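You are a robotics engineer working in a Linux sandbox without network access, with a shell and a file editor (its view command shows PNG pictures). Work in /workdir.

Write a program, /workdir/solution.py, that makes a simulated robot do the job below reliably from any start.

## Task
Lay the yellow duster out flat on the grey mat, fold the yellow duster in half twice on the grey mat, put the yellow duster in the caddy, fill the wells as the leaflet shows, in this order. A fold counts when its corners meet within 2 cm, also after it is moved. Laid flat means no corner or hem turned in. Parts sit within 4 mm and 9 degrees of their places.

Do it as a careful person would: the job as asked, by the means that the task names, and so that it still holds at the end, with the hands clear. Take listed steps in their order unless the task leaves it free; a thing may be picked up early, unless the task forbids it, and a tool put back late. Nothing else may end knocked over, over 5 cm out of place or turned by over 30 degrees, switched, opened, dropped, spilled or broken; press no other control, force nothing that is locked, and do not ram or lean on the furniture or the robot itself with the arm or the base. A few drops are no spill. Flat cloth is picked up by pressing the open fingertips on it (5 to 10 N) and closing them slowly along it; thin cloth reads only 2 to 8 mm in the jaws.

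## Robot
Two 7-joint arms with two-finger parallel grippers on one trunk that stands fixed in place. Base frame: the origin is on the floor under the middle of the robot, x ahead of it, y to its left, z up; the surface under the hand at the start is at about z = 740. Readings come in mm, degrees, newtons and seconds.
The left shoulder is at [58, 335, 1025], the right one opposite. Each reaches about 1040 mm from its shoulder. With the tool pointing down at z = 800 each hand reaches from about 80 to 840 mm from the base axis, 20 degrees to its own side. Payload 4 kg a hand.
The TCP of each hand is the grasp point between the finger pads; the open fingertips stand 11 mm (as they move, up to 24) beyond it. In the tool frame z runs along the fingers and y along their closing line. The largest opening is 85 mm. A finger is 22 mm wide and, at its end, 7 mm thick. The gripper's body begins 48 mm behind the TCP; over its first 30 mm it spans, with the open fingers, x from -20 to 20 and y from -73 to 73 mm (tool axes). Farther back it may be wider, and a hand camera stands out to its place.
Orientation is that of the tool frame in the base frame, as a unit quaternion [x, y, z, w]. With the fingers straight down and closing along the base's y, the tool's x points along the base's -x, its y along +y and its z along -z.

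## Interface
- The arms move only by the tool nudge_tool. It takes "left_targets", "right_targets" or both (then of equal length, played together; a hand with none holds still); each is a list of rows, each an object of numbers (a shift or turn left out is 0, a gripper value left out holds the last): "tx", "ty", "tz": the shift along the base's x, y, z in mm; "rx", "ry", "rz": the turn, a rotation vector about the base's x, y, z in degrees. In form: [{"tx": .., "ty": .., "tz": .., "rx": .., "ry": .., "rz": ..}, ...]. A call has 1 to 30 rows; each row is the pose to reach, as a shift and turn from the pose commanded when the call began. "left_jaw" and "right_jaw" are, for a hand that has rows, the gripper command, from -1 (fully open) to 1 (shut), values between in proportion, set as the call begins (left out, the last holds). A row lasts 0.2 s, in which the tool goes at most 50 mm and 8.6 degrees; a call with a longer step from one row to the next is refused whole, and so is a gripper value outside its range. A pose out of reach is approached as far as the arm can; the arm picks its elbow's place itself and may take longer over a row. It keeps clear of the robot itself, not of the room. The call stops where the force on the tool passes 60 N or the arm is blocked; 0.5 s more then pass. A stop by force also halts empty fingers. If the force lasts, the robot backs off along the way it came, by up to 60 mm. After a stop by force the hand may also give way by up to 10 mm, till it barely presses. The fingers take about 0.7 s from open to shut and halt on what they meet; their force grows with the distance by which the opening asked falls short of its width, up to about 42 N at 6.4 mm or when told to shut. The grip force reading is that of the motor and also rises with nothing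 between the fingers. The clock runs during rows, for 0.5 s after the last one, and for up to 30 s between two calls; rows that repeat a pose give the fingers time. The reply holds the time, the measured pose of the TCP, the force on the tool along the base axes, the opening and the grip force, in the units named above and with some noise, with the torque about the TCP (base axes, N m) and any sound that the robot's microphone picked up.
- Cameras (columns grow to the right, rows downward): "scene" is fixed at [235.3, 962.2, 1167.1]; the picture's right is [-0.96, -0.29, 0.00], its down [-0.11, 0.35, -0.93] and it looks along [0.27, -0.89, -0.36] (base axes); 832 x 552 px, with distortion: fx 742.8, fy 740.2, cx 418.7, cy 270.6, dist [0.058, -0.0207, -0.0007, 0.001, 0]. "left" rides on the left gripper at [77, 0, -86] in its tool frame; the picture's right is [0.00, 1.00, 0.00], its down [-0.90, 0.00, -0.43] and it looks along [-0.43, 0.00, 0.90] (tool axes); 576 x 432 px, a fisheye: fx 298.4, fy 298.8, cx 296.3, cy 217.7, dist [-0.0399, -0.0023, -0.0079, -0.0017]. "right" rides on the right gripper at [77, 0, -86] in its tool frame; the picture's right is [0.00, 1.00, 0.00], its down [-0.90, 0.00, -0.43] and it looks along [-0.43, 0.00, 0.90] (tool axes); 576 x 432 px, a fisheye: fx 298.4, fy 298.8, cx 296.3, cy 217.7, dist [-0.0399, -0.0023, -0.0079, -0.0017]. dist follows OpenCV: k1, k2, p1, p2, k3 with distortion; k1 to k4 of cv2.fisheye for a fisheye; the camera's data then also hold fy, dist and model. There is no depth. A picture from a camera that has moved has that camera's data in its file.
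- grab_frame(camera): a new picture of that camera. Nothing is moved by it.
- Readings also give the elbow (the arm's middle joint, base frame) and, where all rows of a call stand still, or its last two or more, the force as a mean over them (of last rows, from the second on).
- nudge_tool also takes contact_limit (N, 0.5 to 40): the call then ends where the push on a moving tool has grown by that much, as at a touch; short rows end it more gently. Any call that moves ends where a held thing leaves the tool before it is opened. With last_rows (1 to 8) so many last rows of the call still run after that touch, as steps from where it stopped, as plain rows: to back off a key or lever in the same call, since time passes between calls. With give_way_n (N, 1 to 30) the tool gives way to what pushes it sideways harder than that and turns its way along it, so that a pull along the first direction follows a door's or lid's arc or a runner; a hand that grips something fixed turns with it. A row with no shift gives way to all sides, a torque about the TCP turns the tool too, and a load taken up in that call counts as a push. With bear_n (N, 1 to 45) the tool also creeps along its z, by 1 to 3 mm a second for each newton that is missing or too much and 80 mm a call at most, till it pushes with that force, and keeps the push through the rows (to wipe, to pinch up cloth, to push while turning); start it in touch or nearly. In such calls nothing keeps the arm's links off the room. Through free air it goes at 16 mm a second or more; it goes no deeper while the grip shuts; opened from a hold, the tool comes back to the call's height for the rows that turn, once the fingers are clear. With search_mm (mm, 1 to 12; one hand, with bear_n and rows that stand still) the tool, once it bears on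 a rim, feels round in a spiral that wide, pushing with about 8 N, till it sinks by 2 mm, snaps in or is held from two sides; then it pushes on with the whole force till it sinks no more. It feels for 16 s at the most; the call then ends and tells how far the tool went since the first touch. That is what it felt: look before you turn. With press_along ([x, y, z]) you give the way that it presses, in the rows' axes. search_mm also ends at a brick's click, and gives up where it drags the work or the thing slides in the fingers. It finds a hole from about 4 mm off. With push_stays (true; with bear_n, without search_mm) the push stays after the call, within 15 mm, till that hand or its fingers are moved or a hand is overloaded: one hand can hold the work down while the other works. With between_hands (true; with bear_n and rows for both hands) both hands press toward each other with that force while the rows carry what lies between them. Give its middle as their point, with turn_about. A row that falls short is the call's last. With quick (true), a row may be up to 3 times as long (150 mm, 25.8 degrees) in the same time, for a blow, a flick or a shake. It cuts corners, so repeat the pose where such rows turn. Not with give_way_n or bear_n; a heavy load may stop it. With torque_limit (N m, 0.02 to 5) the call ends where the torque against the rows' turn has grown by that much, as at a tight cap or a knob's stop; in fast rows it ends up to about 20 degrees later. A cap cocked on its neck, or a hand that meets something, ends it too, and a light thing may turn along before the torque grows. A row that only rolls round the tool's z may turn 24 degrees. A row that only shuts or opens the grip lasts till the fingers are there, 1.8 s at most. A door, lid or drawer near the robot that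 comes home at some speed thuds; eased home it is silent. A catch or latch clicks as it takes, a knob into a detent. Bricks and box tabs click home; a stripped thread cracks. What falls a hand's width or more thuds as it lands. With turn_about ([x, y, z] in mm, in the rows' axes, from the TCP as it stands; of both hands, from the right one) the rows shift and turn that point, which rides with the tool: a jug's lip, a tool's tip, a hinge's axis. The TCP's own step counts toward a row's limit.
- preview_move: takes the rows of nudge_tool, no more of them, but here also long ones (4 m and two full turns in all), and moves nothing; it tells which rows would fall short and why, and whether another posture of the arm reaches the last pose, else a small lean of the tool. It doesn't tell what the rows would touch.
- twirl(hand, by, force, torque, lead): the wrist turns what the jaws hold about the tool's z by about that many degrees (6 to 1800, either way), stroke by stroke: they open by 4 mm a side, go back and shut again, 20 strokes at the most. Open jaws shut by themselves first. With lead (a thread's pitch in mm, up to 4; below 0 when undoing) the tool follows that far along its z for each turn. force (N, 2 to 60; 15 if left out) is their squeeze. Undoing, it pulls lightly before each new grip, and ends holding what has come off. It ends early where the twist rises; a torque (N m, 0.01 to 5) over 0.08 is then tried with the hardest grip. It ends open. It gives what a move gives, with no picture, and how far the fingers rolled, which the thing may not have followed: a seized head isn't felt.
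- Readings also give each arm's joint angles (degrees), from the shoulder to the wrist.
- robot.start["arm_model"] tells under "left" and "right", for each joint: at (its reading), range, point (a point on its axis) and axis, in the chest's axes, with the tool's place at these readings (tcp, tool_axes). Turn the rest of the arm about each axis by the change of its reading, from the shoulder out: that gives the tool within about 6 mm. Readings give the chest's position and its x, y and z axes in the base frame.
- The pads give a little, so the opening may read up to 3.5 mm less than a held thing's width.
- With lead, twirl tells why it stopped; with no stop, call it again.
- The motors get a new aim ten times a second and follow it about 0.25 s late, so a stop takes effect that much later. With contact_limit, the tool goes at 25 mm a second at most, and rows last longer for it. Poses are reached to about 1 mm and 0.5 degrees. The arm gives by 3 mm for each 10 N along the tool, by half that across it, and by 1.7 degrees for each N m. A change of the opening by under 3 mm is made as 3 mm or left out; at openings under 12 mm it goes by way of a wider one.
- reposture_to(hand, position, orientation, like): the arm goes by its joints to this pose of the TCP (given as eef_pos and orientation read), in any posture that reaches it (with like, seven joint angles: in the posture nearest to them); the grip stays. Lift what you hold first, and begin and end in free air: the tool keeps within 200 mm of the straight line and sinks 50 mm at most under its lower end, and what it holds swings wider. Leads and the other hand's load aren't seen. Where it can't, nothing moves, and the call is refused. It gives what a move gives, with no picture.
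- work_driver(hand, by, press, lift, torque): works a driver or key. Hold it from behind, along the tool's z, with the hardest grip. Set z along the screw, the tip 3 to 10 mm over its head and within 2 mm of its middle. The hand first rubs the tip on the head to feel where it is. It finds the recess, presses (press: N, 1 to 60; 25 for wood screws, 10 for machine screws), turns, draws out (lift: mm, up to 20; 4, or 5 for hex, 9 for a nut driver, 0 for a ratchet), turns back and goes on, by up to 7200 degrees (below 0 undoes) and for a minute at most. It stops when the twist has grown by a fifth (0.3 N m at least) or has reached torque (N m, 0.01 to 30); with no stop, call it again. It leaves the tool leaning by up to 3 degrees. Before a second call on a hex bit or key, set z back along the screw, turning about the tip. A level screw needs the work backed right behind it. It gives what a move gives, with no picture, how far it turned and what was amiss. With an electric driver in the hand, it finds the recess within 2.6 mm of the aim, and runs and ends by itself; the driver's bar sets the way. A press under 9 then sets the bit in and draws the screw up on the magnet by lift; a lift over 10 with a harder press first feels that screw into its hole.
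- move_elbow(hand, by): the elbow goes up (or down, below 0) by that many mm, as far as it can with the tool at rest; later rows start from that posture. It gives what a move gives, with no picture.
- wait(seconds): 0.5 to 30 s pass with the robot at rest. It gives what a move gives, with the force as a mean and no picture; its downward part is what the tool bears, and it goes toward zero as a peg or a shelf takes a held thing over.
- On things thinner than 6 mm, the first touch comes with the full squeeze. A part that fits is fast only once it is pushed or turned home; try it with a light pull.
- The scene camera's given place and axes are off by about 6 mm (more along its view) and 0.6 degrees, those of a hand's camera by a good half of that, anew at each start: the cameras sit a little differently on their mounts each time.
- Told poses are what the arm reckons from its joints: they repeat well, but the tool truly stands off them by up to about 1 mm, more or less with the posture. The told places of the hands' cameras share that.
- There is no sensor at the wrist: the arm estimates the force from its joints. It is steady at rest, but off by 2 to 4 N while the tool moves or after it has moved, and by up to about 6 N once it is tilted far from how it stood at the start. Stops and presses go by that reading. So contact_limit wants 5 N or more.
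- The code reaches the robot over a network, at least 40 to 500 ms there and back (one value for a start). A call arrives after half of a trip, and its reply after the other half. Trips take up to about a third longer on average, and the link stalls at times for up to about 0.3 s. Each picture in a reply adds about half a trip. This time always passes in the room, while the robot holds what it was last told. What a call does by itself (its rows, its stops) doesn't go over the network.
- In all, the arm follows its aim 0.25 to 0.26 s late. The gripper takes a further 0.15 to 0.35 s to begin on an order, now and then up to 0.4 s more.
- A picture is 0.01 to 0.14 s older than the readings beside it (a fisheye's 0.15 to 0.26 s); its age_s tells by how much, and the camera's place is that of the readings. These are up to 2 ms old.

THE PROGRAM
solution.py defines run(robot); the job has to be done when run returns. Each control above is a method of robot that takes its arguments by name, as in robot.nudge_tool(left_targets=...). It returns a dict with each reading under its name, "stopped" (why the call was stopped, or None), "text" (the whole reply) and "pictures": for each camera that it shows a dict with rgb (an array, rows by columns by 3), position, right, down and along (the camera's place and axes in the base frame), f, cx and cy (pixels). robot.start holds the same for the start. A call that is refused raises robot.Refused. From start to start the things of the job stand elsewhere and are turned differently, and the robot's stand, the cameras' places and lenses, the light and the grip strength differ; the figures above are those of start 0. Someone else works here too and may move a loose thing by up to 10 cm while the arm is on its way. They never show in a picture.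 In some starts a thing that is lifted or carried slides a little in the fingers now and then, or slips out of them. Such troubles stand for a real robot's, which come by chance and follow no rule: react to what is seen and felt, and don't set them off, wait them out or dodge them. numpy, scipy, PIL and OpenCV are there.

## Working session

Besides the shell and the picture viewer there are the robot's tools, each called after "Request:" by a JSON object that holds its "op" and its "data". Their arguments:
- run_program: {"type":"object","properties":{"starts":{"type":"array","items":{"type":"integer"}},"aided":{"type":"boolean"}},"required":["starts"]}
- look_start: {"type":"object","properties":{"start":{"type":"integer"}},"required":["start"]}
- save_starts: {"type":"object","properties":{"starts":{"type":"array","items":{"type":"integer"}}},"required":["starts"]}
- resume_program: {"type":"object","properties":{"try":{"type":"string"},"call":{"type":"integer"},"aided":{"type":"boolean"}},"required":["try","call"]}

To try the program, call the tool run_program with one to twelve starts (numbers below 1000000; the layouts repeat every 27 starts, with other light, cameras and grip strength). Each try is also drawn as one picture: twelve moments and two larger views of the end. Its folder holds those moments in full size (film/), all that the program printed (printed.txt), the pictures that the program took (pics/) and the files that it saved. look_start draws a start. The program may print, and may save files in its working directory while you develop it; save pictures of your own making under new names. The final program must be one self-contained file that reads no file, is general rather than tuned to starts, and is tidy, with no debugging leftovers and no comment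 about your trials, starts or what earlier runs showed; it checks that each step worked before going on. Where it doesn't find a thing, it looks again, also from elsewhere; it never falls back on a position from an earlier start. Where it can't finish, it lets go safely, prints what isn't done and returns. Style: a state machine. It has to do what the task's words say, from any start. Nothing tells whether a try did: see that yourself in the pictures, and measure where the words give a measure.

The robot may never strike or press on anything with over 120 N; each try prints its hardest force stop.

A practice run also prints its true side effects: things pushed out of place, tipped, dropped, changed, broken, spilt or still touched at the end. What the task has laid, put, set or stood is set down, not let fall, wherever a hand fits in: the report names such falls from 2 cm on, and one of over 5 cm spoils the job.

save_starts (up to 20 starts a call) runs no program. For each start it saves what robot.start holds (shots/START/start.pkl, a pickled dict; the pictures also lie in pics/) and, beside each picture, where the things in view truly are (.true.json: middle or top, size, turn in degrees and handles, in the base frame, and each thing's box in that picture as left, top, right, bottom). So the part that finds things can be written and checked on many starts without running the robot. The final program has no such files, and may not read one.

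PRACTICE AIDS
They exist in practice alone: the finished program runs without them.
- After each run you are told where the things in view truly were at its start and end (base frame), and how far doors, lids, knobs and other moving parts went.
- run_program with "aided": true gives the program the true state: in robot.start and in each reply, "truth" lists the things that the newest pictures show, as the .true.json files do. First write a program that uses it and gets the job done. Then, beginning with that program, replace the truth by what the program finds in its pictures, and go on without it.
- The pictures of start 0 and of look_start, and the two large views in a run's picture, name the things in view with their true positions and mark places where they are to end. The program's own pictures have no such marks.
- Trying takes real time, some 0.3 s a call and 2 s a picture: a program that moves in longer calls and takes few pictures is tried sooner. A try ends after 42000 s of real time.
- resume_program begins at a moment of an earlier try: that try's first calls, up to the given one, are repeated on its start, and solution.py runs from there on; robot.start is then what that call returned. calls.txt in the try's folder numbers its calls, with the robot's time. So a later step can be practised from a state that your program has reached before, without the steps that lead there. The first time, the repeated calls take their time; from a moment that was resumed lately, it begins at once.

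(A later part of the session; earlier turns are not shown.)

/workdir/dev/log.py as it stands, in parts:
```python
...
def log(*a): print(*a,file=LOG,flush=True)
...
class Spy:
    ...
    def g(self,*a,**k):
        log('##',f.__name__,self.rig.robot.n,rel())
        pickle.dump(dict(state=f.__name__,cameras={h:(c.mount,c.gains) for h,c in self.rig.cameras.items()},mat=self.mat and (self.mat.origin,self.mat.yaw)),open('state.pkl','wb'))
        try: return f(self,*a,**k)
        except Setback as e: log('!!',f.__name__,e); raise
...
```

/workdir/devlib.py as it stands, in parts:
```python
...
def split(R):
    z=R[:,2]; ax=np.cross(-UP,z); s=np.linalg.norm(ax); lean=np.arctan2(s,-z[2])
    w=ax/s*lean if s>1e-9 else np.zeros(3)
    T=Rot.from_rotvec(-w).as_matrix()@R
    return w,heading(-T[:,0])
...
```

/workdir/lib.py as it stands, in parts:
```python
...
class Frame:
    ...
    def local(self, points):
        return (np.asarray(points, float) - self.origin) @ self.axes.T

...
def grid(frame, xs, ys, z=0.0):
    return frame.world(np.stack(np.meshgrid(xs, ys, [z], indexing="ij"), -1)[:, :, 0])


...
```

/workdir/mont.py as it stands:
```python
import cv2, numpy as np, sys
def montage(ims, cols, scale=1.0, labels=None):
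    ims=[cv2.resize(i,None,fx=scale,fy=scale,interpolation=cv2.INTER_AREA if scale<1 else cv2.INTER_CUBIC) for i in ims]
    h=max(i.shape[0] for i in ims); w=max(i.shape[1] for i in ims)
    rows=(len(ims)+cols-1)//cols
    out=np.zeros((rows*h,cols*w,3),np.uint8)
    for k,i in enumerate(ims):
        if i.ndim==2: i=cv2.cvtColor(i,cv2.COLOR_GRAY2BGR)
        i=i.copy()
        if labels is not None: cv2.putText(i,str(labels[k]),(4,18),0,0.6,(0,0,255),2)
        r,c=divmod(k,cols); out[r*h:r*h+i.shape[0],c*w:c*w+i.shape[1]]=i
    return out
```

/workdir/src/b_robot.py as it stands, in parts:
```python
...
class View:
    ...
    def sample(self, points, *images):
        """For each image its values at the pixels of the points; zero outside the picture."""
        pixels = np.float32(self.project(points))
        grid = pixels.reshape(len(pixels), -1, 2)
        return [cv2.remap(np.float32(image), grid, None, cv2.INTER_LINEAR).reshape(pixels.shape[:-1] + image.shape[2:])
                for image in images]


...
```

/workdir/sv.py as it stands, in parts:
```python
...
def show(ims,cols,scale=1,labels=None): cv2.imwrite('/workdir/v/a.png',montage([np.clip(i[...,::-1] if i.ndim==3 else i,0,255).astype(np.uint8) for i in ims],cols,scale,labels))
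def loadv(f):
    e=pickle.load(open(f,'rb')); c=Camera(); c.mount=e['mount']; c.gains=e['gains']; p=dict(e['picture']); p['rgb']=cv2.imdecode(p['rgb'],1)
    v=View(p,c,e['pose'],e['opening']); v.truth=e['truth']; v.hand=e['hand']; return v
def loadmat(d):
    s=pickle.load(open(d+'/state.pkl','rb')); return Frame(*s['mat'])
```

```bash
cd /workdir && for s in 272 279 293; do echo == $s; sed -n '/^## fold_once/,/^## check_strip/p' runs/083_start$s/log.txt | head -22 | sed 's/ q\[[^]]*\]//g' | cut -c1-150; done
```

```text
== 272
## fold_once 73 [[159, -150, 1], [150, 150, 3], [-151, 149, 4], [-143, -152, 1]] top 4 open 1.00
74 nudge t159 l p[542, 27, 817] F[-1, 0, 3] w46.5 g0 r p[556, -244, 817] F[0, 1, 0] w46.5 g0  
75 nudge t160 l p[544, 26, 770] F[0, 0, 2] w46.5 g0 r p[556, -242, 769] F[1, -1, 0] w46.5 g0  
76 nudge t161 l p[544, 26, 768] F[-2, 0, 6] w46.5 g0 r p[557, -243, 767] F[0, 0, 7] w46.5 g1  
77 nudge t164 l p[545, 26, 769] F[-1, 0, 7] w40.8 g0 r p[556, -243, 767] F[-2, 0, 8] w42.0 g1  
78 nudge t165 l p[545, 26, 769] F[-1, 2, 7] w36.5 g2 r p[556, -243, 768] F[0, 0, 6] w36.5 g2  
79 nudge t167 l p[544, 26, 769] F[-1, 2, 8] w31.2 g3 r p[556, -243, 768] F[-2, 0, 7] w31.2 g3  
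80 nudge t168 l p[545, 25, 770] F[-2, 1, 8] w26.8 g1 r p[557, -243, 769] F[0, -1, 7] w26.8 g2  
81 nudge t170 l p[544, 25, 770] F[0, 0, 8] w22.5 g2 r p[556, -243, 769] F[-2, 0, 7] w21.5 g3  
82 nudge t171 l p[545, 25, 770] F[-1, 1, 7] w17.2 g2 r p[557, -243, 769] F[-2, 0, 8] w17.2 g3  
83 nudge t172 l p[546, 25, 770] F[0, 0, 8] w12.8 g2 r p[557, -243, 769] F[-1, -1, 7] w12.0 g3  
84 nudge t178 l p[545, 25, 770] F[0, 0, 8] w2.0 g35 r p[555, -243, 769] F[-2, 0, 6] w2.5 g8  
85 nudge t179 l p[545, 26, 770] F[1, -1, 4] w2.0 g35 r p[555, -243, 769] F[-1, 0, 2] w2.5 g8  
86 nudge t180 l p[544, 26, 772] F[0, -1, 1] w2.0 g35 r p[555, -243, 771] F[0, 0, -1] w2.5 g8  
87 nudge t182 r p[556, -243, 771] F[0, 0, -1] w4.5 g0  
88 nudge t183 r p[556, -243, 771] F[0, 0, -1] w2.0 g35  
89 look left [[143, -151, 1], [128, 148, 1], [-123, 152, 6], [-123, -149, 1]] top 17 open 0.89
90 nudge t185 l p[543, 27, 796] F[-1, 0, 0] w2.0 g35 r p[556, -243, 797] F[0, 0, -1] w2.0 g35  
#> lost [] 2.0 2.0
91 nudge t187 l p[583, 27, 918] F[-2, -2, 2] w2.0 g35 r p[588, -243, 917] F[0, 1, -1] w2.0 g35  
92 nudge t188 l p[583, 29, 918] F[-2, -4, 2] w2.0 g35 r p[588, -243, 917] F[0, 2, -1] w2.0 g35  
93 nudge t189 l p[583, 29, 918] F[-2, -6, 3] w2.0 g34 r p[588, -245, 919] F[1, 4, 0] w2.0 g35  
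== 279
## fold_once 66 [[165, -149, 1], [149, 149, 3], [-150, 146, 4], [-139, -154, 1]] top 4 open 1.00
67 nudge t146 l p[590, -7, 816] F[0, -1, 0] w45.6 g0 r p[599, -275, 816] F[0, -1, -1] w46.0 g0  
68 nudge t148 l p[590, -7, 770] F[-1, 0, -1] w45.6 g0 r p[600, -276, 769] F[-1, 1, -1] w46.0 g0  
69 nudge t149 l p[590, -8, 768] F[-2, 0, 8] w46.0 g2 r p[601, -276, 767] F[-3, 0, 6] w46.4 g1  
70 nudge t150 l p[590, -7, 768] F[-1, -1, 7] w41.6 g2 r p[600, -276, 768] F[-2, 2, 9] w41.6 g4  
71 nudge t152 l p[590, -8, 769] F[0, 0, 6] w36.4 g4 r p[600, -276, 768] F[-2, 0, 9] w36.4 g4  
72 nudge t153 l p[591, -8, 769] F[0, -1, 8] w32.0 g2 r p[601, -276, 769] F[-1, 0, 7] w31.2 g3  
73 nudge t154 l p[591, -8, 770] F[0, 0, 8] w26.8 g2 r p[600, -276, 769] F[-3, -1, 7] w27.2 g3  
74 nudge t155 l p[591, -8, 770] F[0, -1, 7] w22.4 g2 r p[600, -276, 769] F[-1, -1, 7] w21.6 g2  
75 nudge t156 l p[592, -8, 770] F[1, 0, 8] w17.2 g3 r p[600, -276, 769] F[-2, -1, 7] w17.6 g2  
76 nudge t158 l p[592, -8, 770] F[1, 0, 7] w12.7 g2 r p[600, -276, 769] F[-2, -1, 7] w13.3 g3  
77 nudge t160 l p[590, -8, 770] F[0, -1, 7] w1.6 g38 r p[599, -276, 769] F[-1, -1, 7] w2.0 g38  
78 nudge t161 l p[590, -8, 770] F[0, -1, 4] w1.6 g38 r p[600, -276, 770] F[0, 0, 1] w2.0 g38  
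79 nudge t162 l p[590, -8, 770] F[0, -1, 0] w1.6 g38 r p[600, -278, 773] F[1, 1, 1] w2.0 g38  
80 nudge t163 l p[589, -7, 773] F[-1, -1, 0] w1.6 g38  
81 look left [[148, -155, 1], [136, 144, 3], [-135, 145, 3], [-118, -156, 1]] top 18 open 0.92
82 nudge t164 l p[589, -7, 799] F[1, -1, -1] w1.6 g38 r p[600, -277, 798] F[1, 1, -1] w2.0 g38  
#> lost [] 1.6 2.0
83 nudge t166 l p[630, -7, 918] F[0, -1, 0] w1.6 g38 r p[628, -276, 918] F[1, -1, 0] w2.0 g38  
84 nudge t167 l p[630, -5, 918] F[0, -1, 1] w1.6 g37 r p[627, -277, 918] F[0, 3, 0] w2.0 g38  
85 nudge t168 l p[629, -4, 918] F[0, -3, 0] w1.6 g38 r p[627, -278, 918] F[0, 2, 0] w2.0 g38  
86 nudge t169 l p[629, -3, 918] F[0, -3, 1] w1.6 g38 r p[626, -279, 917] F[0, 3, 1] w2.0 g37  
== 293
## fold_once 71 [[162, -149, 1], [149, 152, 3], [-151, 145, 4], [-140, -155, 1]] top 4 open 1.00
72 nudge t146 l p[441, 136, 816] F[0, 1, -2] w46.0 g0 r p[458, -133, 818] F[-1, 0, 1] w46.0 g0  
73 nudge t147 l p[442, 136, 768] F[0, 0, -1] w46.0 g0 r p[458, -134, 768] F[0, 0, -1] w46.0 g0  
74 nudge t148 l p[442, 136, 767] F[-1, 2, 8] w46.8 g2 r p[458, -134, 766] F[-2, -3, 10] w46.8 g2  
75 nudge t150 l p[442, 136, 767] F[1, 1, 6] w41.2 g0 r p[459, -134, 767] F[-1, -1, 7] w40.0 g2  
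76 nudge t151 l p[442, 136, 768] F[0, 2, 8] w36.4 g3 r p[458, -134, 768] F[-2, -1, 9] w36.0 g2  
77 nudge t152 l p[442, 135, 769] F[-1, 0, 7] w32.4 g4 r p[458, -134, 768] F[-3, -1, 8] w32.4 g4  
78 nudge t155 l p[444, 136, 769] F[2, 2, 6] w27.6 g1 r p[458, -134, 769] F[-3, -1, 6] w27.2 g3  
79 nudge t156 l p[442, 135, 769] F[0, 0, 8] w22.8 g2 r p[458, -133, 769] F[-3, 0, 7] w22.4 g2  
80 nudge t157 l p[441, 135, 770] F[-1, 1, 6] w17.6 g2 r p[458, -133, 769] F[-2, 0, 7] w17.6 g3  
81 nudge t158 l p[442, 135, 770] F[-1, 0, 5] w12.4 g2 r p[457, -133, 769] F[-3, 0, 7] w13.6 g2  
82 nudge t164 l p[444, 135, 770] F[2, 1, 6] w2.0 g25 r p[457, -134, 769] F[-3, 0, 7] w4.0 g3  
83 nudge t165 l p[443, 136, 770] F[3, 0, 1] w2.0 g25 r p[458, -134, 769] F[-1, 0, 1] w2.0 g25  
84 nudge t166 l p[442, 136, 771] F[0, 0, -1] w2.0 g25 r p[458, -134, 772] F[-1, 1, 0] w2.0 g25  
85 look left [[146, -151, 1], [132, 147, 1], [-133, 145, 5], [-119, -155, 1]] top 17 open 0.92
86 nudge t167 l p[442, 136, 796] F[0, 0, -1] w2.0 g24 r p[458, -134, 798] F[-1, 1, -1] w2.0 g25  
#> lost [] 2.0 2.0
87 nudge t169 l p[483, 137, 918] F[0, 1, -1] w2.0 g25 r p[487, -132, 918] F[-1, 0, 0] w2.0 g25  
88 nudge t170 l p[483, 138, 917] F[-1, 0, 0] w2.0 g25 r p[487, -135, 918] F[-1, 1, 0] w2.0 g25  
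89 nudge t171 l p[483, 139, 918] F[-2, -3, -2] w2.0 g25 r p[486, -135, 918] F[-1, 3, 0] w2.0 g25  
#> pulls [0.8 2.9]
90 look left [[58, -156, 17], [52, 142, 18], [36, 149, 17], [33, -143, 17]] top 162 open 0.09
```

```bash
cd /workdir && python - <<E
from sv import *
import re
ims=[];lab=[]
for s in (272,273,279,293):
    L=open(f'runs/083_start{s}/log.txt').read()
    seg=L[L.index('## fold_once'):]
    ns=[int(x) for x in re.findall(r'(\d+) look left',seg)][:4]
    calls=open(f'runs/083_start{s}/calls.txt').read()
    fs=sorted(glob.glob(f'runs/083_start{s}/pics/*left.png'))
    looks=[int(x) for x in re.findall(r'(\d+) look left',L)]
    for n in ns:
        ims.append(cv2.imread(fs[1+looks.index(n)])[...,::-1]); lab.append(f'{s} {n}')
show(ims,4,0.7,lab)
E
```

```text
(no output)
```

View /workdir/v/a.png

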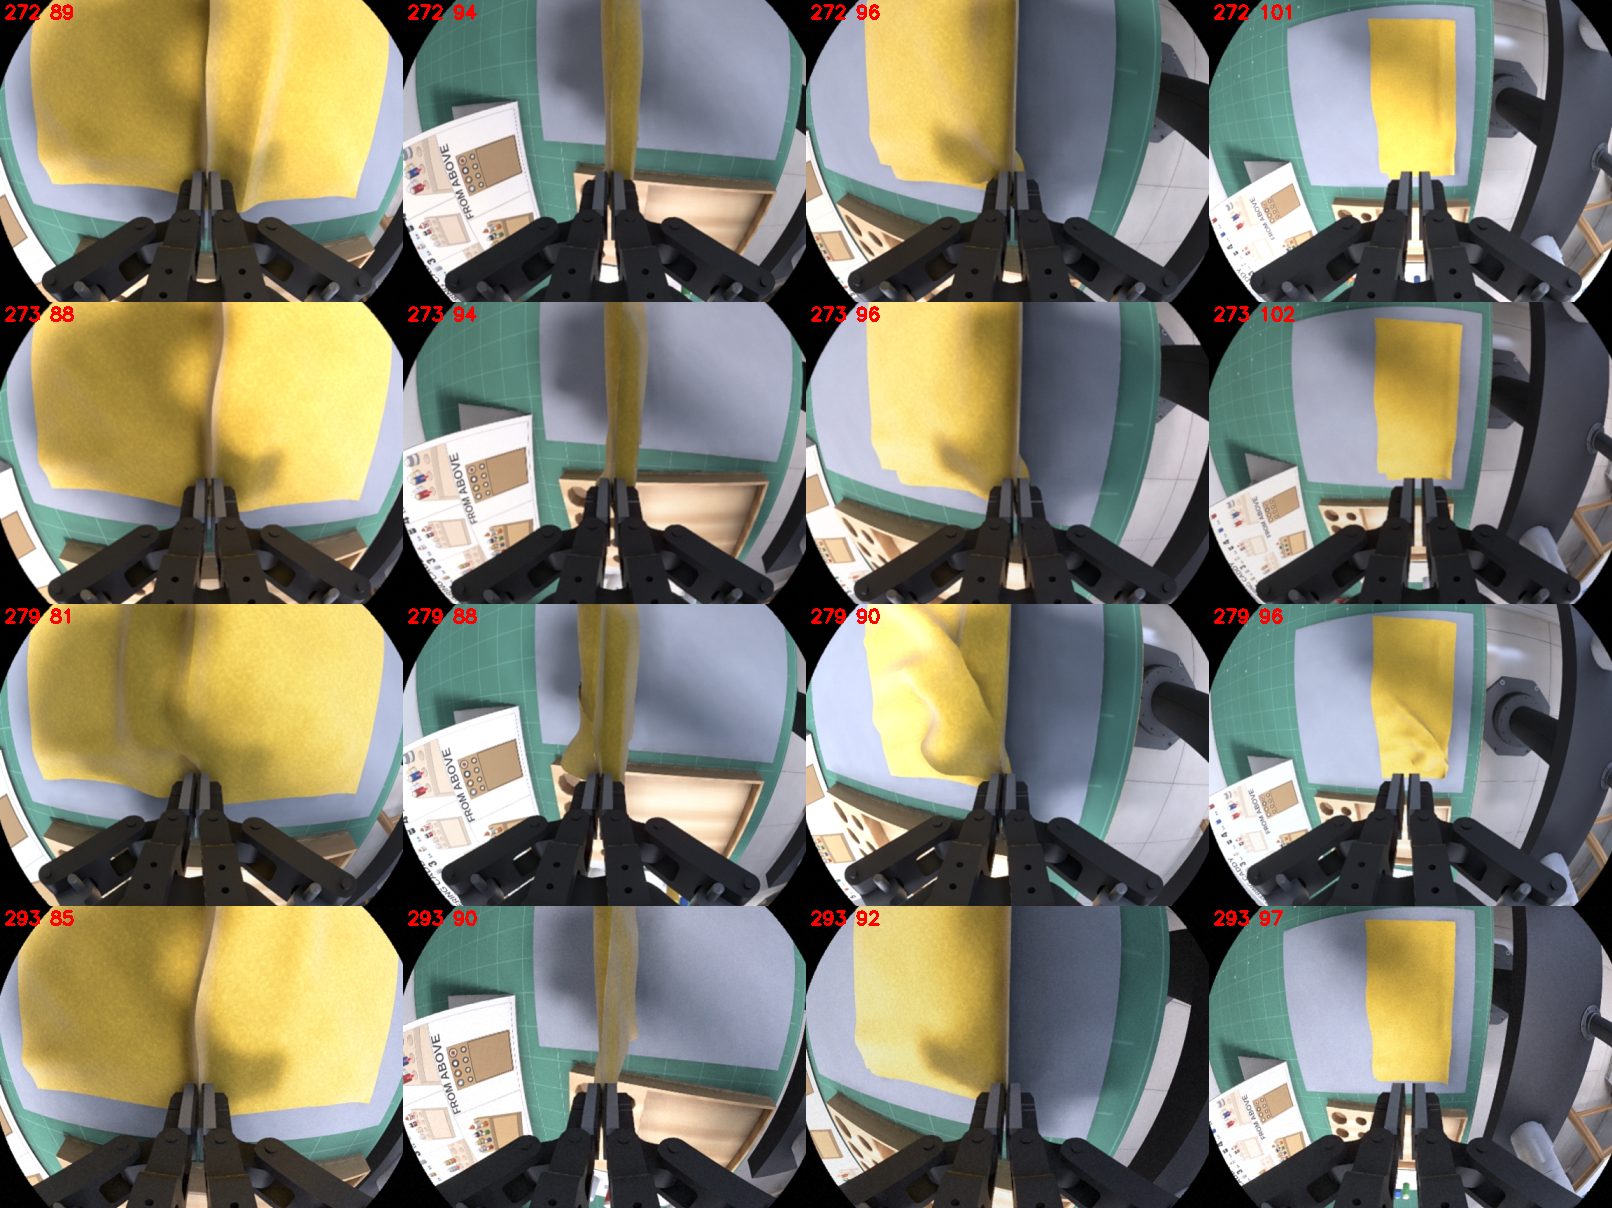

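```bash
cd /workdir && python - <<E
import glob,re,numpy as np
for d in sorted(glob.glob('runs/07[4-9]_*')+glob.glob('runs/08[0-3]_*')):
    try: L=open(d+'/log.txt').read()
    except: continue
    if '## check_strip' not in L: continue
    seg=L[L.index('## fold_once'):]
    pre=seg[:seg.index('## check_strip')]
    cs=[np.array(eval(m)) for m in re.findall(r'(\[\[.*\]\]) top',pre)]
    post=seg[seg.index('## check_strip'):]
    m=re.search(r'look left (\[\[.*\]\]) top (\d+)',post)
    if not m: continue
    c=np.array(eval(m[1])); f=cs[0]; p=cs[1] if len(cs)>1 else f
    s=re.search(r'#> strip (.*)',post)
    print(d[5:8]+d[-4:].replace('t',' '),'move',(p-f)[:,0].tolist(),'end',c[:,:2].ravel().tolist(),'d',(c[0]-c[3])[:2].tolist(),(c[1]-c[2])[:2].tolist(),'top',m[2])
E
```

```text
075r 81 move [-352, -347, -57, -48] end [-185, -192, -180, 109, -167, 125, -181, -177] d [-4, -15] [-13, -16] top 15
075r 85 move [-359, -345, -40, -57] end [-182, -195, -196, 105, -179, 117, -179, -183] d [-3, -12] [-17, -12] top 14
076 109 move [-342, -349, -39, -47] end [-182, -191, -180, 109, -154, 139, -192, -160] d [10, -31] [-26, -30] top 24
076 114 move [-358, -355, -51, -55] end [-182, -175, -182, 127, -177, 132, -181, -166] d [-1, -9] [-5, -5] top 16
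076 116 move [-361, -360, -54, -57] end [-181, -182, -187, 119, -183, 125, -178, -174] d [-3, -8] [-4, -6] top 16
076 117 move [-349, -351, -51, -47] end [-180, -184, -201, 116, -199, 122, -171, -176] d [-9, -8] [-2, -6] top 19
076 119 move [-357, -349, -32, -55] end [-176, -172, -189, 129, -176, 149, -170, -151] d [-6, -21] [-13, -20] top 18
076 121 move [-363, -354, -20, -59] end [-183, -170, -178, 129, -142, 149, -181, -149] d [-2, -21] [-36, -20] top 14
076 123 move [-340, -349, -54, -47] end [-180, -191, -200, 107, -202, 125, -186, -174] d [6, -17] [2, -18] top 26
076 131 move [-353, -358, -54, -53] end [-177, -179, -202, 121, -199, 125, -176, -170] d [-1, -9] [-3, -4] top 15
078 190 move [-19, -17, 19, 18] end [4, -152, -6, 148, -15, 149, -9, -147] d [13, -5] [9, -1] top 22
078 192 move [-17, -19, 14, 21] end [3, -160, 5, 141, -10, 145, -9, -143] d [12, -17] [15, -4] top 15
078 193 move [-18, -18, 13, 21] end [4, -157, 7, 141, -11, 150, -17, -141] d [21, -16] [18, -9] top 21
078 196 move [-18, -18, 14, 22] end [4, -162, 6, 138, -10, 146, -9, -151] d [13, -11] [16, -8] top 16
078 197 move [-15, -17, 20, 21] end [3, -154, 4, 146, -23, 150, -12, -142] d [15, -12] [27, -4] top 16
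080 208 move [-21, -10, 21, 14] end [-12, -159, 1, 140, -2, 163, 15, -138] d [-27, -21] [3, -23] top 15
080 209 move [-24, -14, 20, 9] end [-9, -172, 3, 127, 3, 155, 13, -134] d [-22, -38] [0, -28] top 18
080 210 move [-22, -9, 22, 14] end [-8, -164, 0, 135, -4, 157, 15, -137] d [-23, -27] [4, -22] top 14
080 211 move [-25, -13, 20, 11] end [-9, -167, 3, 132, 3, 153, 9, -144] d [-18, -23] [0, -21] top 14
080 212 move [-22, -24, 12, 14] end [-9, -157, -12, 143, 12, 149, 13, -142] d [-22, -15] [-24, -6] top 16
080 213 move [-23, -15, 19, 14] end [-8, -161, 3, 136, 2, 156, 17, -137] d [-25, -24] [1, -20] top 15
080 214 move [-22, -10, 21, 18] end [-8, -164, 0, 134, -3, 155, 17, -136] d [-25, -28] [3, -21] top 15
080 215 move [-9, -15, 17, 26] end [6, -156, -1, 142, 0, 151, 4, -142] d [2, -14] [-1, -9] top 14
081 217 move [-18, -13, 26, 20] end [6, -167, 0, 127, 0, 152, 5, -145] d [1, -22] [0, -25] top 20
081 219 move [-15, -19, 18, 22] end [6, -164, 5, 136, 3, 145, 3, -148] d [3, -16] [2, -9] top 15
081 223 move [-17, -18, 13, 20] end [9, -152, 7, 148, 6, 147, 3, -148] d [6, -4] [1, 1] top 13
081 228 move [-17, -18, 12, 22] end [4, -157, 6, 143, 3, 150, 1, -144] d [3, -13] [3, -7] top 14
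081 231 move [-16, -19, 13, 22] end [7, -153, 7, 146, -5, 156, 1, -145] d [6, -8] [12, -10] top 15
081 233 move [-15, -18, 18, 20] end [7, -153, 6, 148, 2, 151, -1, -144] d [8, -9] [4, -3] top 13
081 239 move [-14, -19, 16, 22] end [7, -162, 6, 139, 1, 147, 3, -145] d [4, -17] [5, -8] top 15
081 240 move [-15, -17, 18, 26] end [2, -164, 8, 137, 2, 145, -10, -155] d [12, -9] [6, -8] top 15
082 244 move [-17, -18, 19, 20] end [8, -157, 9, 143, 4, 147, 4, -147] d [4, -10] [5, -4] top 14
082 246 move [-18, -19, 14, 20] end [2, -148, 1, 152, -1, 157, -3, -143] d [5, -5] [2, -5] top 14
082 250 move [-17, -16, 14, 19] end [6, -157, 8, 144, 2, 146, 1, -151] d [5, -6] [6, -2] top 13
082 255 move [-17, -17, 14, 21] end [5, -165, 9, 136, 3, 142, 2, -150] d [3, -15] [6, -6] top 14
082 258 move [-16, -17, 14, 20] end [8, -151, 6, 149, 5, 148, -1, -147] d [9, -4] [1, 1] top 15
082 260 move [-15, -19, 17, 23] end [5, -153, 2, 148, -2, 152, -7, -145] d [12, -8] [4, -4] top 14
082 266 move [-18, -19, 13, 22] end [4, -154, 6, 146, 5, 147, -2, -143] d [6, -11] [1, -1] top 13
082 267 move [-16, -15, 16, 23] end [-18, -172, 9, 128, 1, 145, -12, -155] d [-6, -17] [8, -17] top 18
083 271 move [-16, -19, 12, 21] end [7, -151, 4, 148, 4, 151, 0, -145] d [7, -6] [0, -3] top 15
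083 272 move [-16, -22, 28, 20] end [6, -158, 0, 142, -16, 158, 2, -139] d [4, -19] [16, -16] top 15
083 273 move [-17, -21, 19, 20] end [5, -159, 2, 142, -17, 157, 1, -139] d [4, -20] [19, -15] top 19
083 275 move [-15, -18, 16, 22] end [8, -163, 8, 138, 2, 146, 4, -148] d [4, -15] [6, -8] top 15
083 276 move [-16, -16, 19, 20] end [5, -151, 5, 150, -1, 152, -1, -144] d [6, -7] [6, -2] top 14
083 279 move [-17, -13, 15, 21] end [2, -173, -18, 122, -12, 150, -1, -150] d [3, -23] [-6, -28] top 25
083 282 move [-17, -20, 14, 22] end [3, -163, 7, 138, 2, 145, -1, -148] d [4, -15] [5, -7] top 15
083 287 move [-16, -17, 18, 20] end [4, -159, 4, 142, -5, 153, -1, -145] d [5, -14] [9, -11] top 15
083 293 move [-16, -17, 18, 21] end [5, -161, 6, 140, 2, 147, 3, -145] d [2, -16] [4, -7] top 15
083 294 move [-17, -19, 14, 21] end [7, -154, 6, 145, 2, 150, 1, -144] d [6, -10] [4, -5] top 14
```

```bash
cd /workdir && cat > dev/_f2.py <<'E'
import glob,re,sys,numpy as np
from sv import *
def arr(l): 
    m=re.search(r'(\[\[.*\]\]) top',l); return np.array(eval(m[1]),float) if m else None
for d in sorted(sum([glob.glob(f'runs/{r}_*') for r in sys.argv[1:]],[])):
    L=open(d+'/log.txt').read()
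    if '## fold_twice' not in L or '## check_packet' not in L: continue
    mat=loadmat(d); var=re.search('## var (.*)',L); 
    seg=L[L.index('## fold_twice'):].split('\n')
    before=arr(seg[0]); g=re.search(r'#> grips \[(.*?)\] \[(.*?)\]',L); gl,gr=[np.array(x.split(),float) for x in g.groups()]
    k=next(i for i,l in enumerate(seg) if 'look left' in l); p=arr(seg[k])
    j=next(i for i,l in enumerate(seg) if l.startswith('## check_packet')); fin=next(arr(l) for l in seg[j:] if 'look left' in l)
    q=p[:,:2]-[0,gl[1]]
    f=fin-fin.mean(0)
    print(d[5:8],d[-3:],var and var[1],'y0 %.0f'%gl[1],'mid %.0f'%before[:,1].mean(),'move',(p-before)[:,:2].astype(int).ravel().tolist(),'| pred x T %d B %d  y T %d B %d'%(q[1,0]-q[0,0],q[2,0]-q[3,0],-q[1,1]-q[0,1],-q[2,1]-q[3,1]),'| got x T %d B %d  y T %d B %d'%(f[1,0]-f[0,0],f[2,0]-f[3,0],f[1,1]-f[0,1],f[2,1]-f[3,1]))
E
python -c "import sys; sys.argv=['',*'081 082 083'.split()]; exec(open('dev/_f2.py').read())"
```

```text
Traceback (most recent call last):
  File "<string>", line 1, in <module>
    import sys; sys.argv=['',*'081 082 083'.split()]; exec(open('dev/_f2.py').read())
                                                      ~~~~^^^^^^^^^^^^^^^^^^^^^^^^^^^
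  File "<string>", line 10, in <module>
AttributeError: 'NoneType' object has no attribute 'groups'
```

```bash
cd /workdir && python -c "import sys; sys.argv=['',*'083'.split()]; exec(open('dev/_f2.py').read())"; python - <<E
from sv import *
import re
ims=[];lab=[]
for s in (271,282,293,294):
    L=open(f'runs/083_start{s}/log.txt').read()
    seg=L[L.index('## fold_twice'):]
    ns=[int(x) for x in re.findall(r'(\d+) look left',seg)][:4]
    fs=sorted(glob.glob(f'runs/083_start{s}/pics/*left.png'))
    looks=[int(x) for x in re.findall(r'(\d+) look left',L)]
    for n in ns:
        ims.append(cv2.imread(fs[1+looks.index(n)])[...,::-1]); lab.append(f'{s} {n}')
show(ims,4,0.7,lab)
E
```

```text
083 271 0 18 0 y0 6 mid 2 move [5, 22, 7, -12, 5, -16, 5, 23] | pred x T -2 B 4  y T -1 B -1 | got x T 4 B 3  y T 14 B 1
083 272 1 11 1 y0 4 mid 2 move [5, 21, 8, -16, 10, -18, 5, 16] | pred x T -5 B -13  y T 12 B -9 | got x T -8 B -1  y T 41 B 4
083 273 0 11 0 y0 0 mid 1 move [13, 25, 8, -27, 7, -21, 6, 13] | pred x T -7 B -17  y T 17 B -10 | got x T -2 B -7  y T 25 B 1
083 275 2 11 1 y0 -4 mid -5 move [-3, 29, -22, -29, -15, -13, 0, 29] | pred x T -21 B -18  y T 10 B -22 | got x T 8 B 14  y T 10 B -7
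083 276 2 18 1 y0 5 mid 3 move [-3, 33, -20, -40, -11, -8, -3, 35] | pred x T -19 B -7  y T 12 B -25 | got x T -52 B 5  y T 24 B -11
083 279 0 11 1 y0 -8 mid -12 move [1, 12, 14, -21, 10, -23, 5, 11] | pred x T -5 B -6  y T 39 B -3 | got x T 8 B 0  y T 50 B 105
083 282 1 11 0 y0 -3 mid -6 move [15, 23, -4, -15, -6, -15, 5, 12] | pred x T -17 B -8  y T 5 B 0 | got x T -14 B -11  y T 14 B 6
083 287 2 11 0 y0 1 mid -0 move [7, 37, -2, -29, -1, -32, 11, 34] | pred x T -12 B -15  y T 3 B -8 | got x T -11 B -2  y T 13 B -2
083 293 1 18 1 y0 -2 mid -3 move [2, 16, -5, -13, -7, -14, -3, 7] | pred x T -8 B -6  y T 7 B 1 | got x T -13 B -4  y T 7 B 4
083 294 0 18 1 y0 2 mid 0 move [-2, 15, 3, -12, 1, -11, -6, 11] | pred x T 3 B 8  y T 6 B -2 | got x T 16 B 16  y T 16 B 3
```

View /workdir/v/a.png

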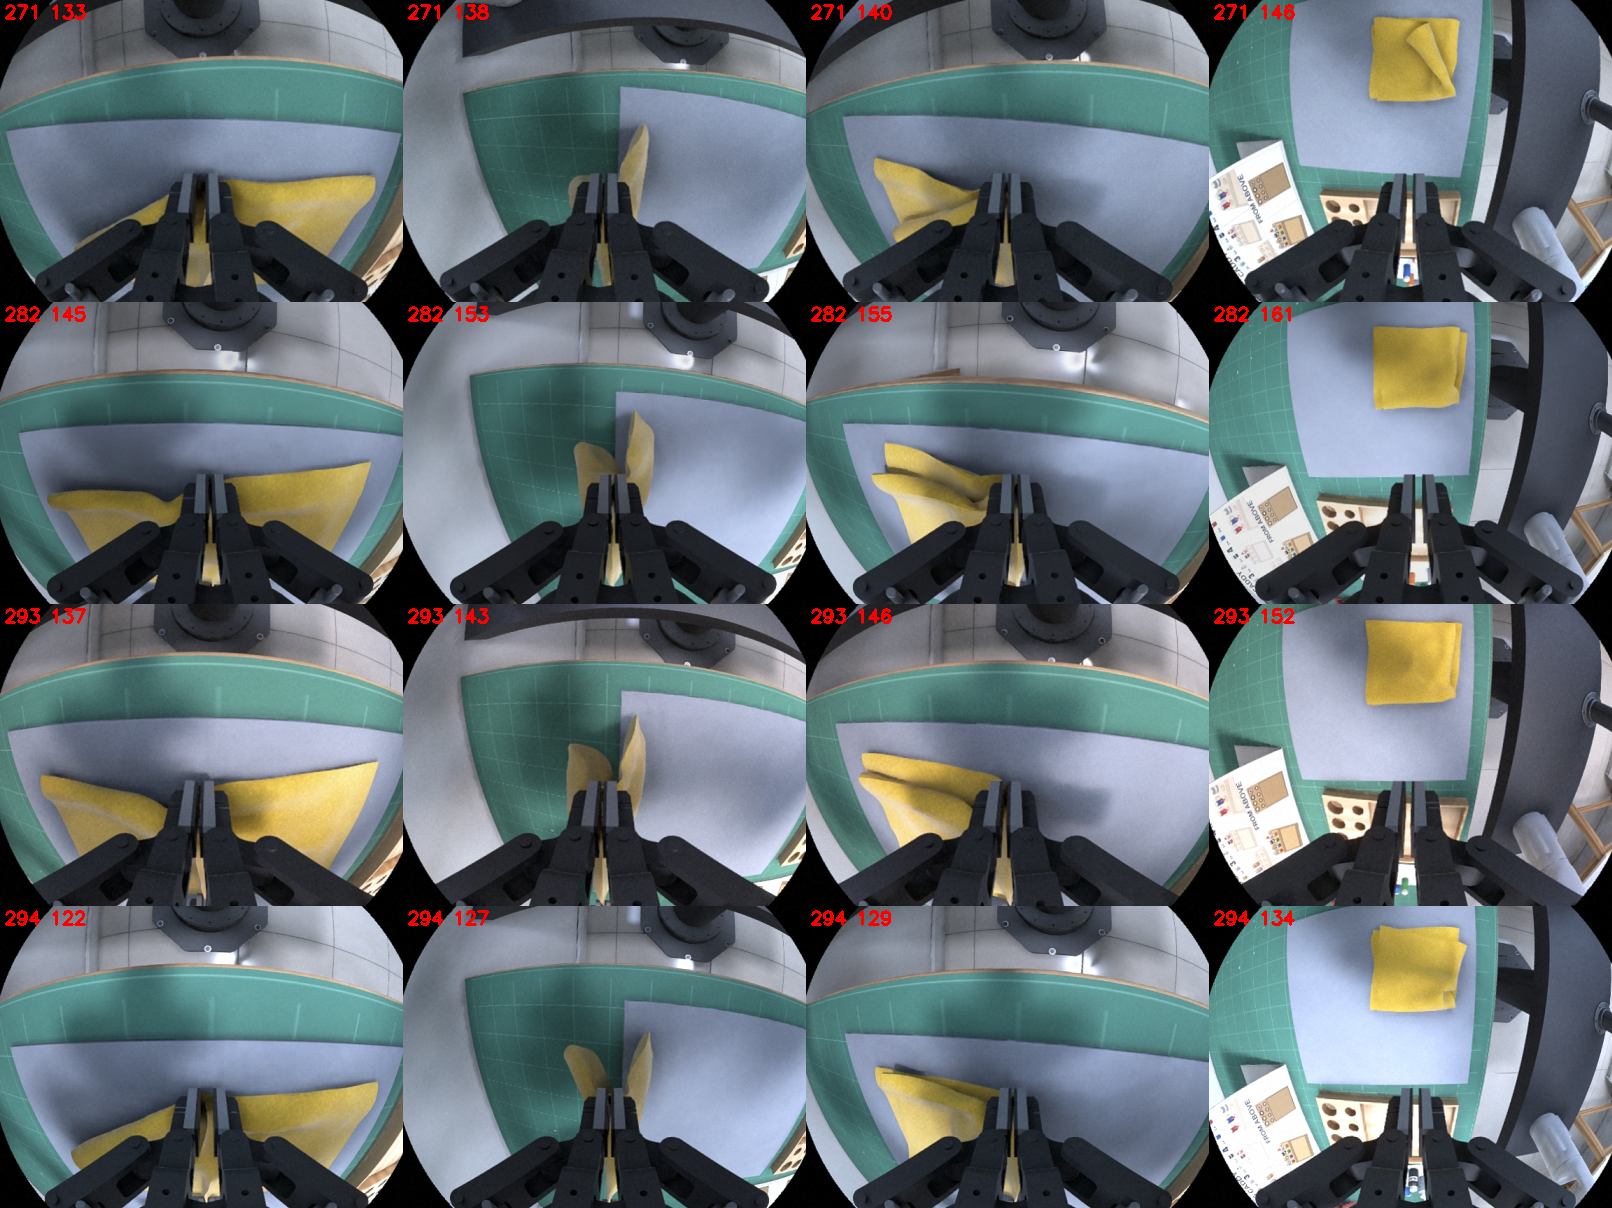

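```bash
cd /workdir && for d in runs/084_* runs/085_*; do echo $d; tail -12 $d/solution.py | head -9 | cut -c1-200;  grep -E "look|##|!!" $d/log.txt | cut -c1-150 | tail -8; done; grep -E "^(##|#>|!!)" runs/083_start285/log.txt | cut -c1-140 | head -24;  grep -E "^(##|#>|!!)" runs/083_start277/log.txt | cut -c1-140 | head -24; cat dev/_smoke.py
```

```text
runs/084_start285

FROM='083'
def then(job):
    rig,mat=job.rig,job.mat
    job.duster=job.see_mat_top(-10,15); c=job.duster.corners(0)[3]
    rig.tug({LEFT:(mat.world(c-CORNER_WAYS[3]*35),-CORNER_WAYS[3]@mat.axes*45)})
    job.duster=job.see_mat_top(-10,15); c=job.duster.corners(0)[3]
    rig.tug({LEFT:(mat.world(c-CORNER_WAYS[3]*30),(CORNER_WAYS[3]*205-c*[1,1,0])@mat.axes)})
    job.duster=job.see_mat_top(-10,15); c=job.duster.corners(0)[3]
27 look left [[158, -152, 1], [149, 149, 3], [-154, 143, 4], [-124, -139, 1]] top 9 open 1.00
29 look left [[158, -152, 1], [149, 149, 3], [-154, 143, 4], [-124, -139, 1]] top 9 open 1.00
31 look left [[158, -152, 1], [149, 149, 3], [-154, 143, 4], [-124, -139, 1]] top 9 open 1.00
42 look left [[159, -152, 1], [147, 149, 2], [-156, 137, 4], [-125, -142, 1]] top 12 open 0.99
48 look left [[159, -152, 1], [147, 149, 2], [-156, 137, 4], [-125, -142, 1]] top 12 open 0.99
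50 look left [[159, -152, 1], [147, 149, 2], [-156, 137, 4], [-125, -142, 1]] top 12 open 0.99
52 look left [[159, -152, 1], [147, 149, 2], [-156, 137, 4], [-125, -142, 1]] top 12 open 0.99
## end 52 [[159, -152, 1], [147, 149, 2], [-156, 137, 4], [-125, -142, 1]] top 12 open 0.99
runs/085_start285
    job.run(); log('## end',job.rig.robot.n,rel())


FROM='083'
def then(job):
    rig,mat=job.rig,job.mat
    def corner():
        p=Patch([rig.look_at(LEFT,mat.at(-120,-110),90,200)],mat,(-200,-30),(-200,-30)); d=p.outline@CORNER_WAYS[3]; return p.outline[d>d.max()-5].mean(0)
    c=corner(); rig.tug({LEFT:(mat.world(c-CORNER_WAYS[3]*6),-CORNER_WAYS[3]@mat.axes*30)})
## end 3 [[158, -152, 1], [149, 150, 3], [-153, 146, 4], [-130, -138, 1]] top 4 open 1.00
## var 1 18 0
## survey 0 [[316, -367, -3], [179, -97, 1], [-93, -231, -3], [44, -472, -35]] top 2 open 1.00
## find_duster 11 [[319, -364, -3], [180, -95, 1], [-91, -231, -3], [47, -471, -35]] top 2 open 1.00
## clear_corners 13 [[319, -364, -3], [180, -95, 1], [-91, -231, -3], [47, -471, -35]] top 2 open 1.00
## find_duster 18 [[321, -342, -3], [163, -86, 2], [-94, -232, -3], [58, -474, -32]] top 3 open 1.00
## clear_corners 20 [[321, -342, -3], [163, -86, 2], [-94, -232, -3], [58, -474, -32]] top 3 open 1.00
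## lay_flat 20 [[321, -342, -3], [163, -86, 2], [-94, -232, -3], [58, -474, -32]] top 3 open 1.00
## check_flat 44 [[167, -108, 1], [150, 160, 1], [-132, 186, 22], [-121, -88, 1]] top 25 open 0.90
#> [272. 278. 254. 304.] [13.  9.  1. -0.] 0.82
## stretch 51 [[167, -108, 1], [150, 160, 1], [-132, 186, 22], [-121, -88, 1]] top 25 open 0.90
## check_flat 56 [[154, -168, 1], [130, 132, 3], [-169, 114, 5], [-134, -167, 1]] top 5 open 1.00
#> [298. 298. 284. 301.] [9. 4. 4. 4.] 0.943
## stretch 63 [[154, -168, 1], [130, 132, 3], [-169, 114, 5], [-134, -167, 1]] top 5 open 1.00
## check_flat 68 [[158, -152, 1], [149, 150, 3], [-153, 146, 4], [-130, -138, 1]] top 4 open 1.00
#> [299. 300. 285. 302.] [11.  5.  3.  3.] 0.948
## stretch 75 [[158, -152, 1], [149, 150, 3], [-153, 146, 4], [-130, -138, 1]] top 4 open 1.00
## check_flat 80 [[158, -152, 1], [149, 150, 3], [-153, 146, 4], [-130, -138, 1]] top 4 open 1.00
#> [300. 300. 284. 302.] [11.  5.  3.  3.] 0.948
## stretch 87 [[158, -152, 1], [149, 150, 3], [-153, 146, 4], [-130, -138, 1]] top 4 open 1.00
## check_flat 93 [[158, -152, 1], [148, 149, 2], [-153, 144, 4], [-129, -139, 1]] top 4 open 1.00
#> [297. 300. 283. 300.] [10.  4.  3.  3.] 0.944
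## stretch 100 [[158, -152, 1], [148, 149, 2], [-153, 144, 4], [-129, -139, 1]] top 4 open 1.00
## check_flat 105 [[156, -153, 1], [147, 148, 2], [-153, 143, 3], [-130, -140, 1]] top 4 open 1.00
#> [299. 298. 283. 300.] [10.  6.  4.  3.] 0.943
## var 2 18 0
## survey 0 [[410, -399, -3], [323, -110, -2], [31, -191, -3], [118, -481, -4]] top 2 open 1.00
## find_duster 11 [[407, -402, -3], [321, -112, -2], [28, -191, -3], [114, -482, -4]] top 2 open 1.00
## clear_corners 13 [[407, -402, -3], [321, -112, -2], [28, -191, -3], [114, -482, -4]] top 2 open 1.00
## find_duster 18 [[406, -399, -3], [312, -110, -2], [24, -201, -3], [115, -484, -4]] top 2 open 1.00
## clear_corners 20 [[406, -399, -3], [312, -110, -2], [24, -201, -3], [115, -484, -4]] top 2 open 1.00
## lay_flat 20 [[406, -399, -3], [312, -110, -2], [24, -201, -3], [115, -484, -4]] top 2 open 1.00
## check_flat 46 [[168, -107, 1], [147, 156, 1], [-133, 185, 22], [-136, -102, 1]] top 27 open 0.90
#> [273. 277. 269. 300.] [64. 70.  1.  5.] 0.78
## stretch 53 [[168, -107, 1], [147, 156, 1], [-133, 185, 22], [-136, -102, 1]] top 27 open 0.90
## check_flat 58 [[154, -167, 1], [144, 133, 3], [-154, 133, 8], [-148, -166, 1]] top 8 open 1.00
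#> [186. 315. 299. 301.] [ 6. 19.  4.  7.] 0.78
## stretch 65 [[154, -167, 1], [144, 133, 3], [-154, 133, 8], [-148, -166, 1]] top 8 open 1.00
## check_flat 70 [[234, -10, -3], [131, 162, 1], [-154, 144, 3], [-41, -134, 1]] top 29 open 0.91
#> [246. 244. 296. 294.] [ 98.  88. 132. 128.] 0.545
## stretch 77 [[234, -10, -3], [131, 162, 1], [-154, 144, 3], [-41, -134, 1]] top 29 open 0.91
## check_flat 82 [[158, -128, 1], [153, 144, 1], [-145, 146, 7], [-129, -152, 1]] top 19 open 0.97
#> [196. 300. 295. 287.] [12. 20.  2.  6.] 0.773
## stretch 89 [[158, -128, 1], [153, 144, 1], [-145, 146, 7], [-129, -152, 1]] top 19 open 0.97
## check_flat 96 [[159, -130, 4], [147, 167, 1], [-147, 147, 7], [-122, -150, 1]] top 10 open 0.98
#> [171. 312. 297. 284.] [ 6. 24. -0. 12.] 0.709
## stretch 103 [[159, -130, 4], [147, 167, 1], [-147, 147, 7], [-122, -150, 1]] top 10 open 0.98
!! stretch a move was stopped: stopped in row 1 (left hand): the arm was blocked (hand on the other arm); the commanded pose is now the meas
## end 112 [[159, -130, 4], [147, 167, 1], [-147, 147, 7], [-122, -150, 1]] top 10 open 0.98
import sys; sys.path.insert(0,'/workdir/dev')
from sv import *; import lib,mock
def fake(self,views,frame,xs,ys,z=1.0):
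    P=np.array(SHAPE,float); o=np.concatenate([np.linspace(a,b,400) for a,b in zip(P,np.roll(P,-1,0))]); o=np.c_[o[:,:2],np.full(len(o),z)]
    self.outline=self.edge=o; self.is_edge=np.ones(len(o),bool); self.frame=frame; self.area=cv2.contourArea(np.float32(o[:,:2]))
    c,s,a=cv2.minAreaRect(np.float32(o[:,:2])); self.centre=np.array([*c,z]); self.yaw=wrap(4*a)/4; self.size=np.ptp(o@toward(self.yaw)),np.ptp(o@toward(self.yaw+90))
lib.Patch.__init__=fake
box=lambda x0,x1,y0,y1:[[x1,y0],[x1,y1],[x0,y1],[x0,y0]]
for f in surveys():
    T=pickle.load(open(f,'rb'))['truth']; s=int(f.split('start')[1].split('/')[0])%27
    m=mock.Mock(lib,s); j=Job(m); j.mat=tframe(T); out=[]; j.bay=Frame(tframe(T,'caddy',746).at(-49,0),tframe(T,'caddy').yaw)
    for h in HANDS: j.rig.repose(h,(j.mat.at(-80, SIGN[h] * 290, 240), j.mat.tool(180 - SIGN[h] * 50)))
    C=j.mat.local(T['yellow duster']['own_corners']); e=unit(C[1]-C[2]); n=np.cross(e,UP); C[0]=C[1]+n*300; C[3]=C[2]+n*300
    for name,SHAPE in (('find_duster',C),('lay_flat',C),('check_flat',box(-148,150,-150,150)),('stretch',box(-148,150,-100,170)),('stretch',box(-148,150,-168,130)),('fold_once',box(-148,150,-150,150)),('check_strip',box(-150,0,-150,150)),('fold_twice',box(-150,0,-150,150)),('check_packet',box(-150,0,-60,90)),('stow',box(-150,0,-60,90)),('check_stowed',C)):
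        m.minslack=99
        try: getattr(j,name)()
        except Setback as e: out.append(f'{name}!{e}')
        if m.minslack<0: out.append(f'{name}:{m.minslack:.0f} {m.worst}')
    if out: print(s,*out)
```

```bash
cd /workdir && cat > dev/_strip.py <<'E'
from sv import *
import re
def strips(runs,which=0,state='check_strip'):
    for d in sorted(sum([glob.glob(f'runs/{r}_*') for r in runs],[])):
        L=open(d+'/log.txt').read(); segs=[s for s in L.split('\n## ') if s.startswith(state)]
        if len(segs)<=which: continue
        ns=[int(x) for x in re.findall(r'(\d+) look left',segs[which])]
        views=[loadv(f'{d}/view{n:03d}l.pkl') for n in ns]; mat=loadmat(d)
        yield d,views,mat,mat.local(views[-1].truth['yellow duster']['own_corners'])
def topview(views,mat,xs,ys,k=2,z=1):
    X,Y=np.arange(*xs,1/k)[::-1],np.arange(*ys,1/k)[::-1]; G=grid(mat,X,Y,z); im=np.zeros(G.shape,np.float32); kn=np.zeros(G.shape[:2],bool)
    for v in views:
        rgb,cl=v.sample(G,v.rgb,v.clear); m=(cl>0.99)&~kn; im[m]=rgb[m]; kn|=m
    return np.ascontiguousarray(np.clip(im,0,255).astype(np.uint8)),lambda p:(int((Y[0]-p[1])*k),int((X[0]-p[0])*k))
E
python - <<E
exec(open('dev/_strip.py').read())
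ims=[];lab=[]
for d,views,mat,c in strips(['081','082','083']):
    im,px=topview(views,mat,(-45,25),(-185,175),2)
    for k,p in enumerate(c): cv2.circle(im,px(p),3,(255,0,0) if k<2 else (0,0,255),-1)
    ims.append(im); lab.append(d[-3:])
show(ims,2,1,lab)
E
```

```text
(no output)
```

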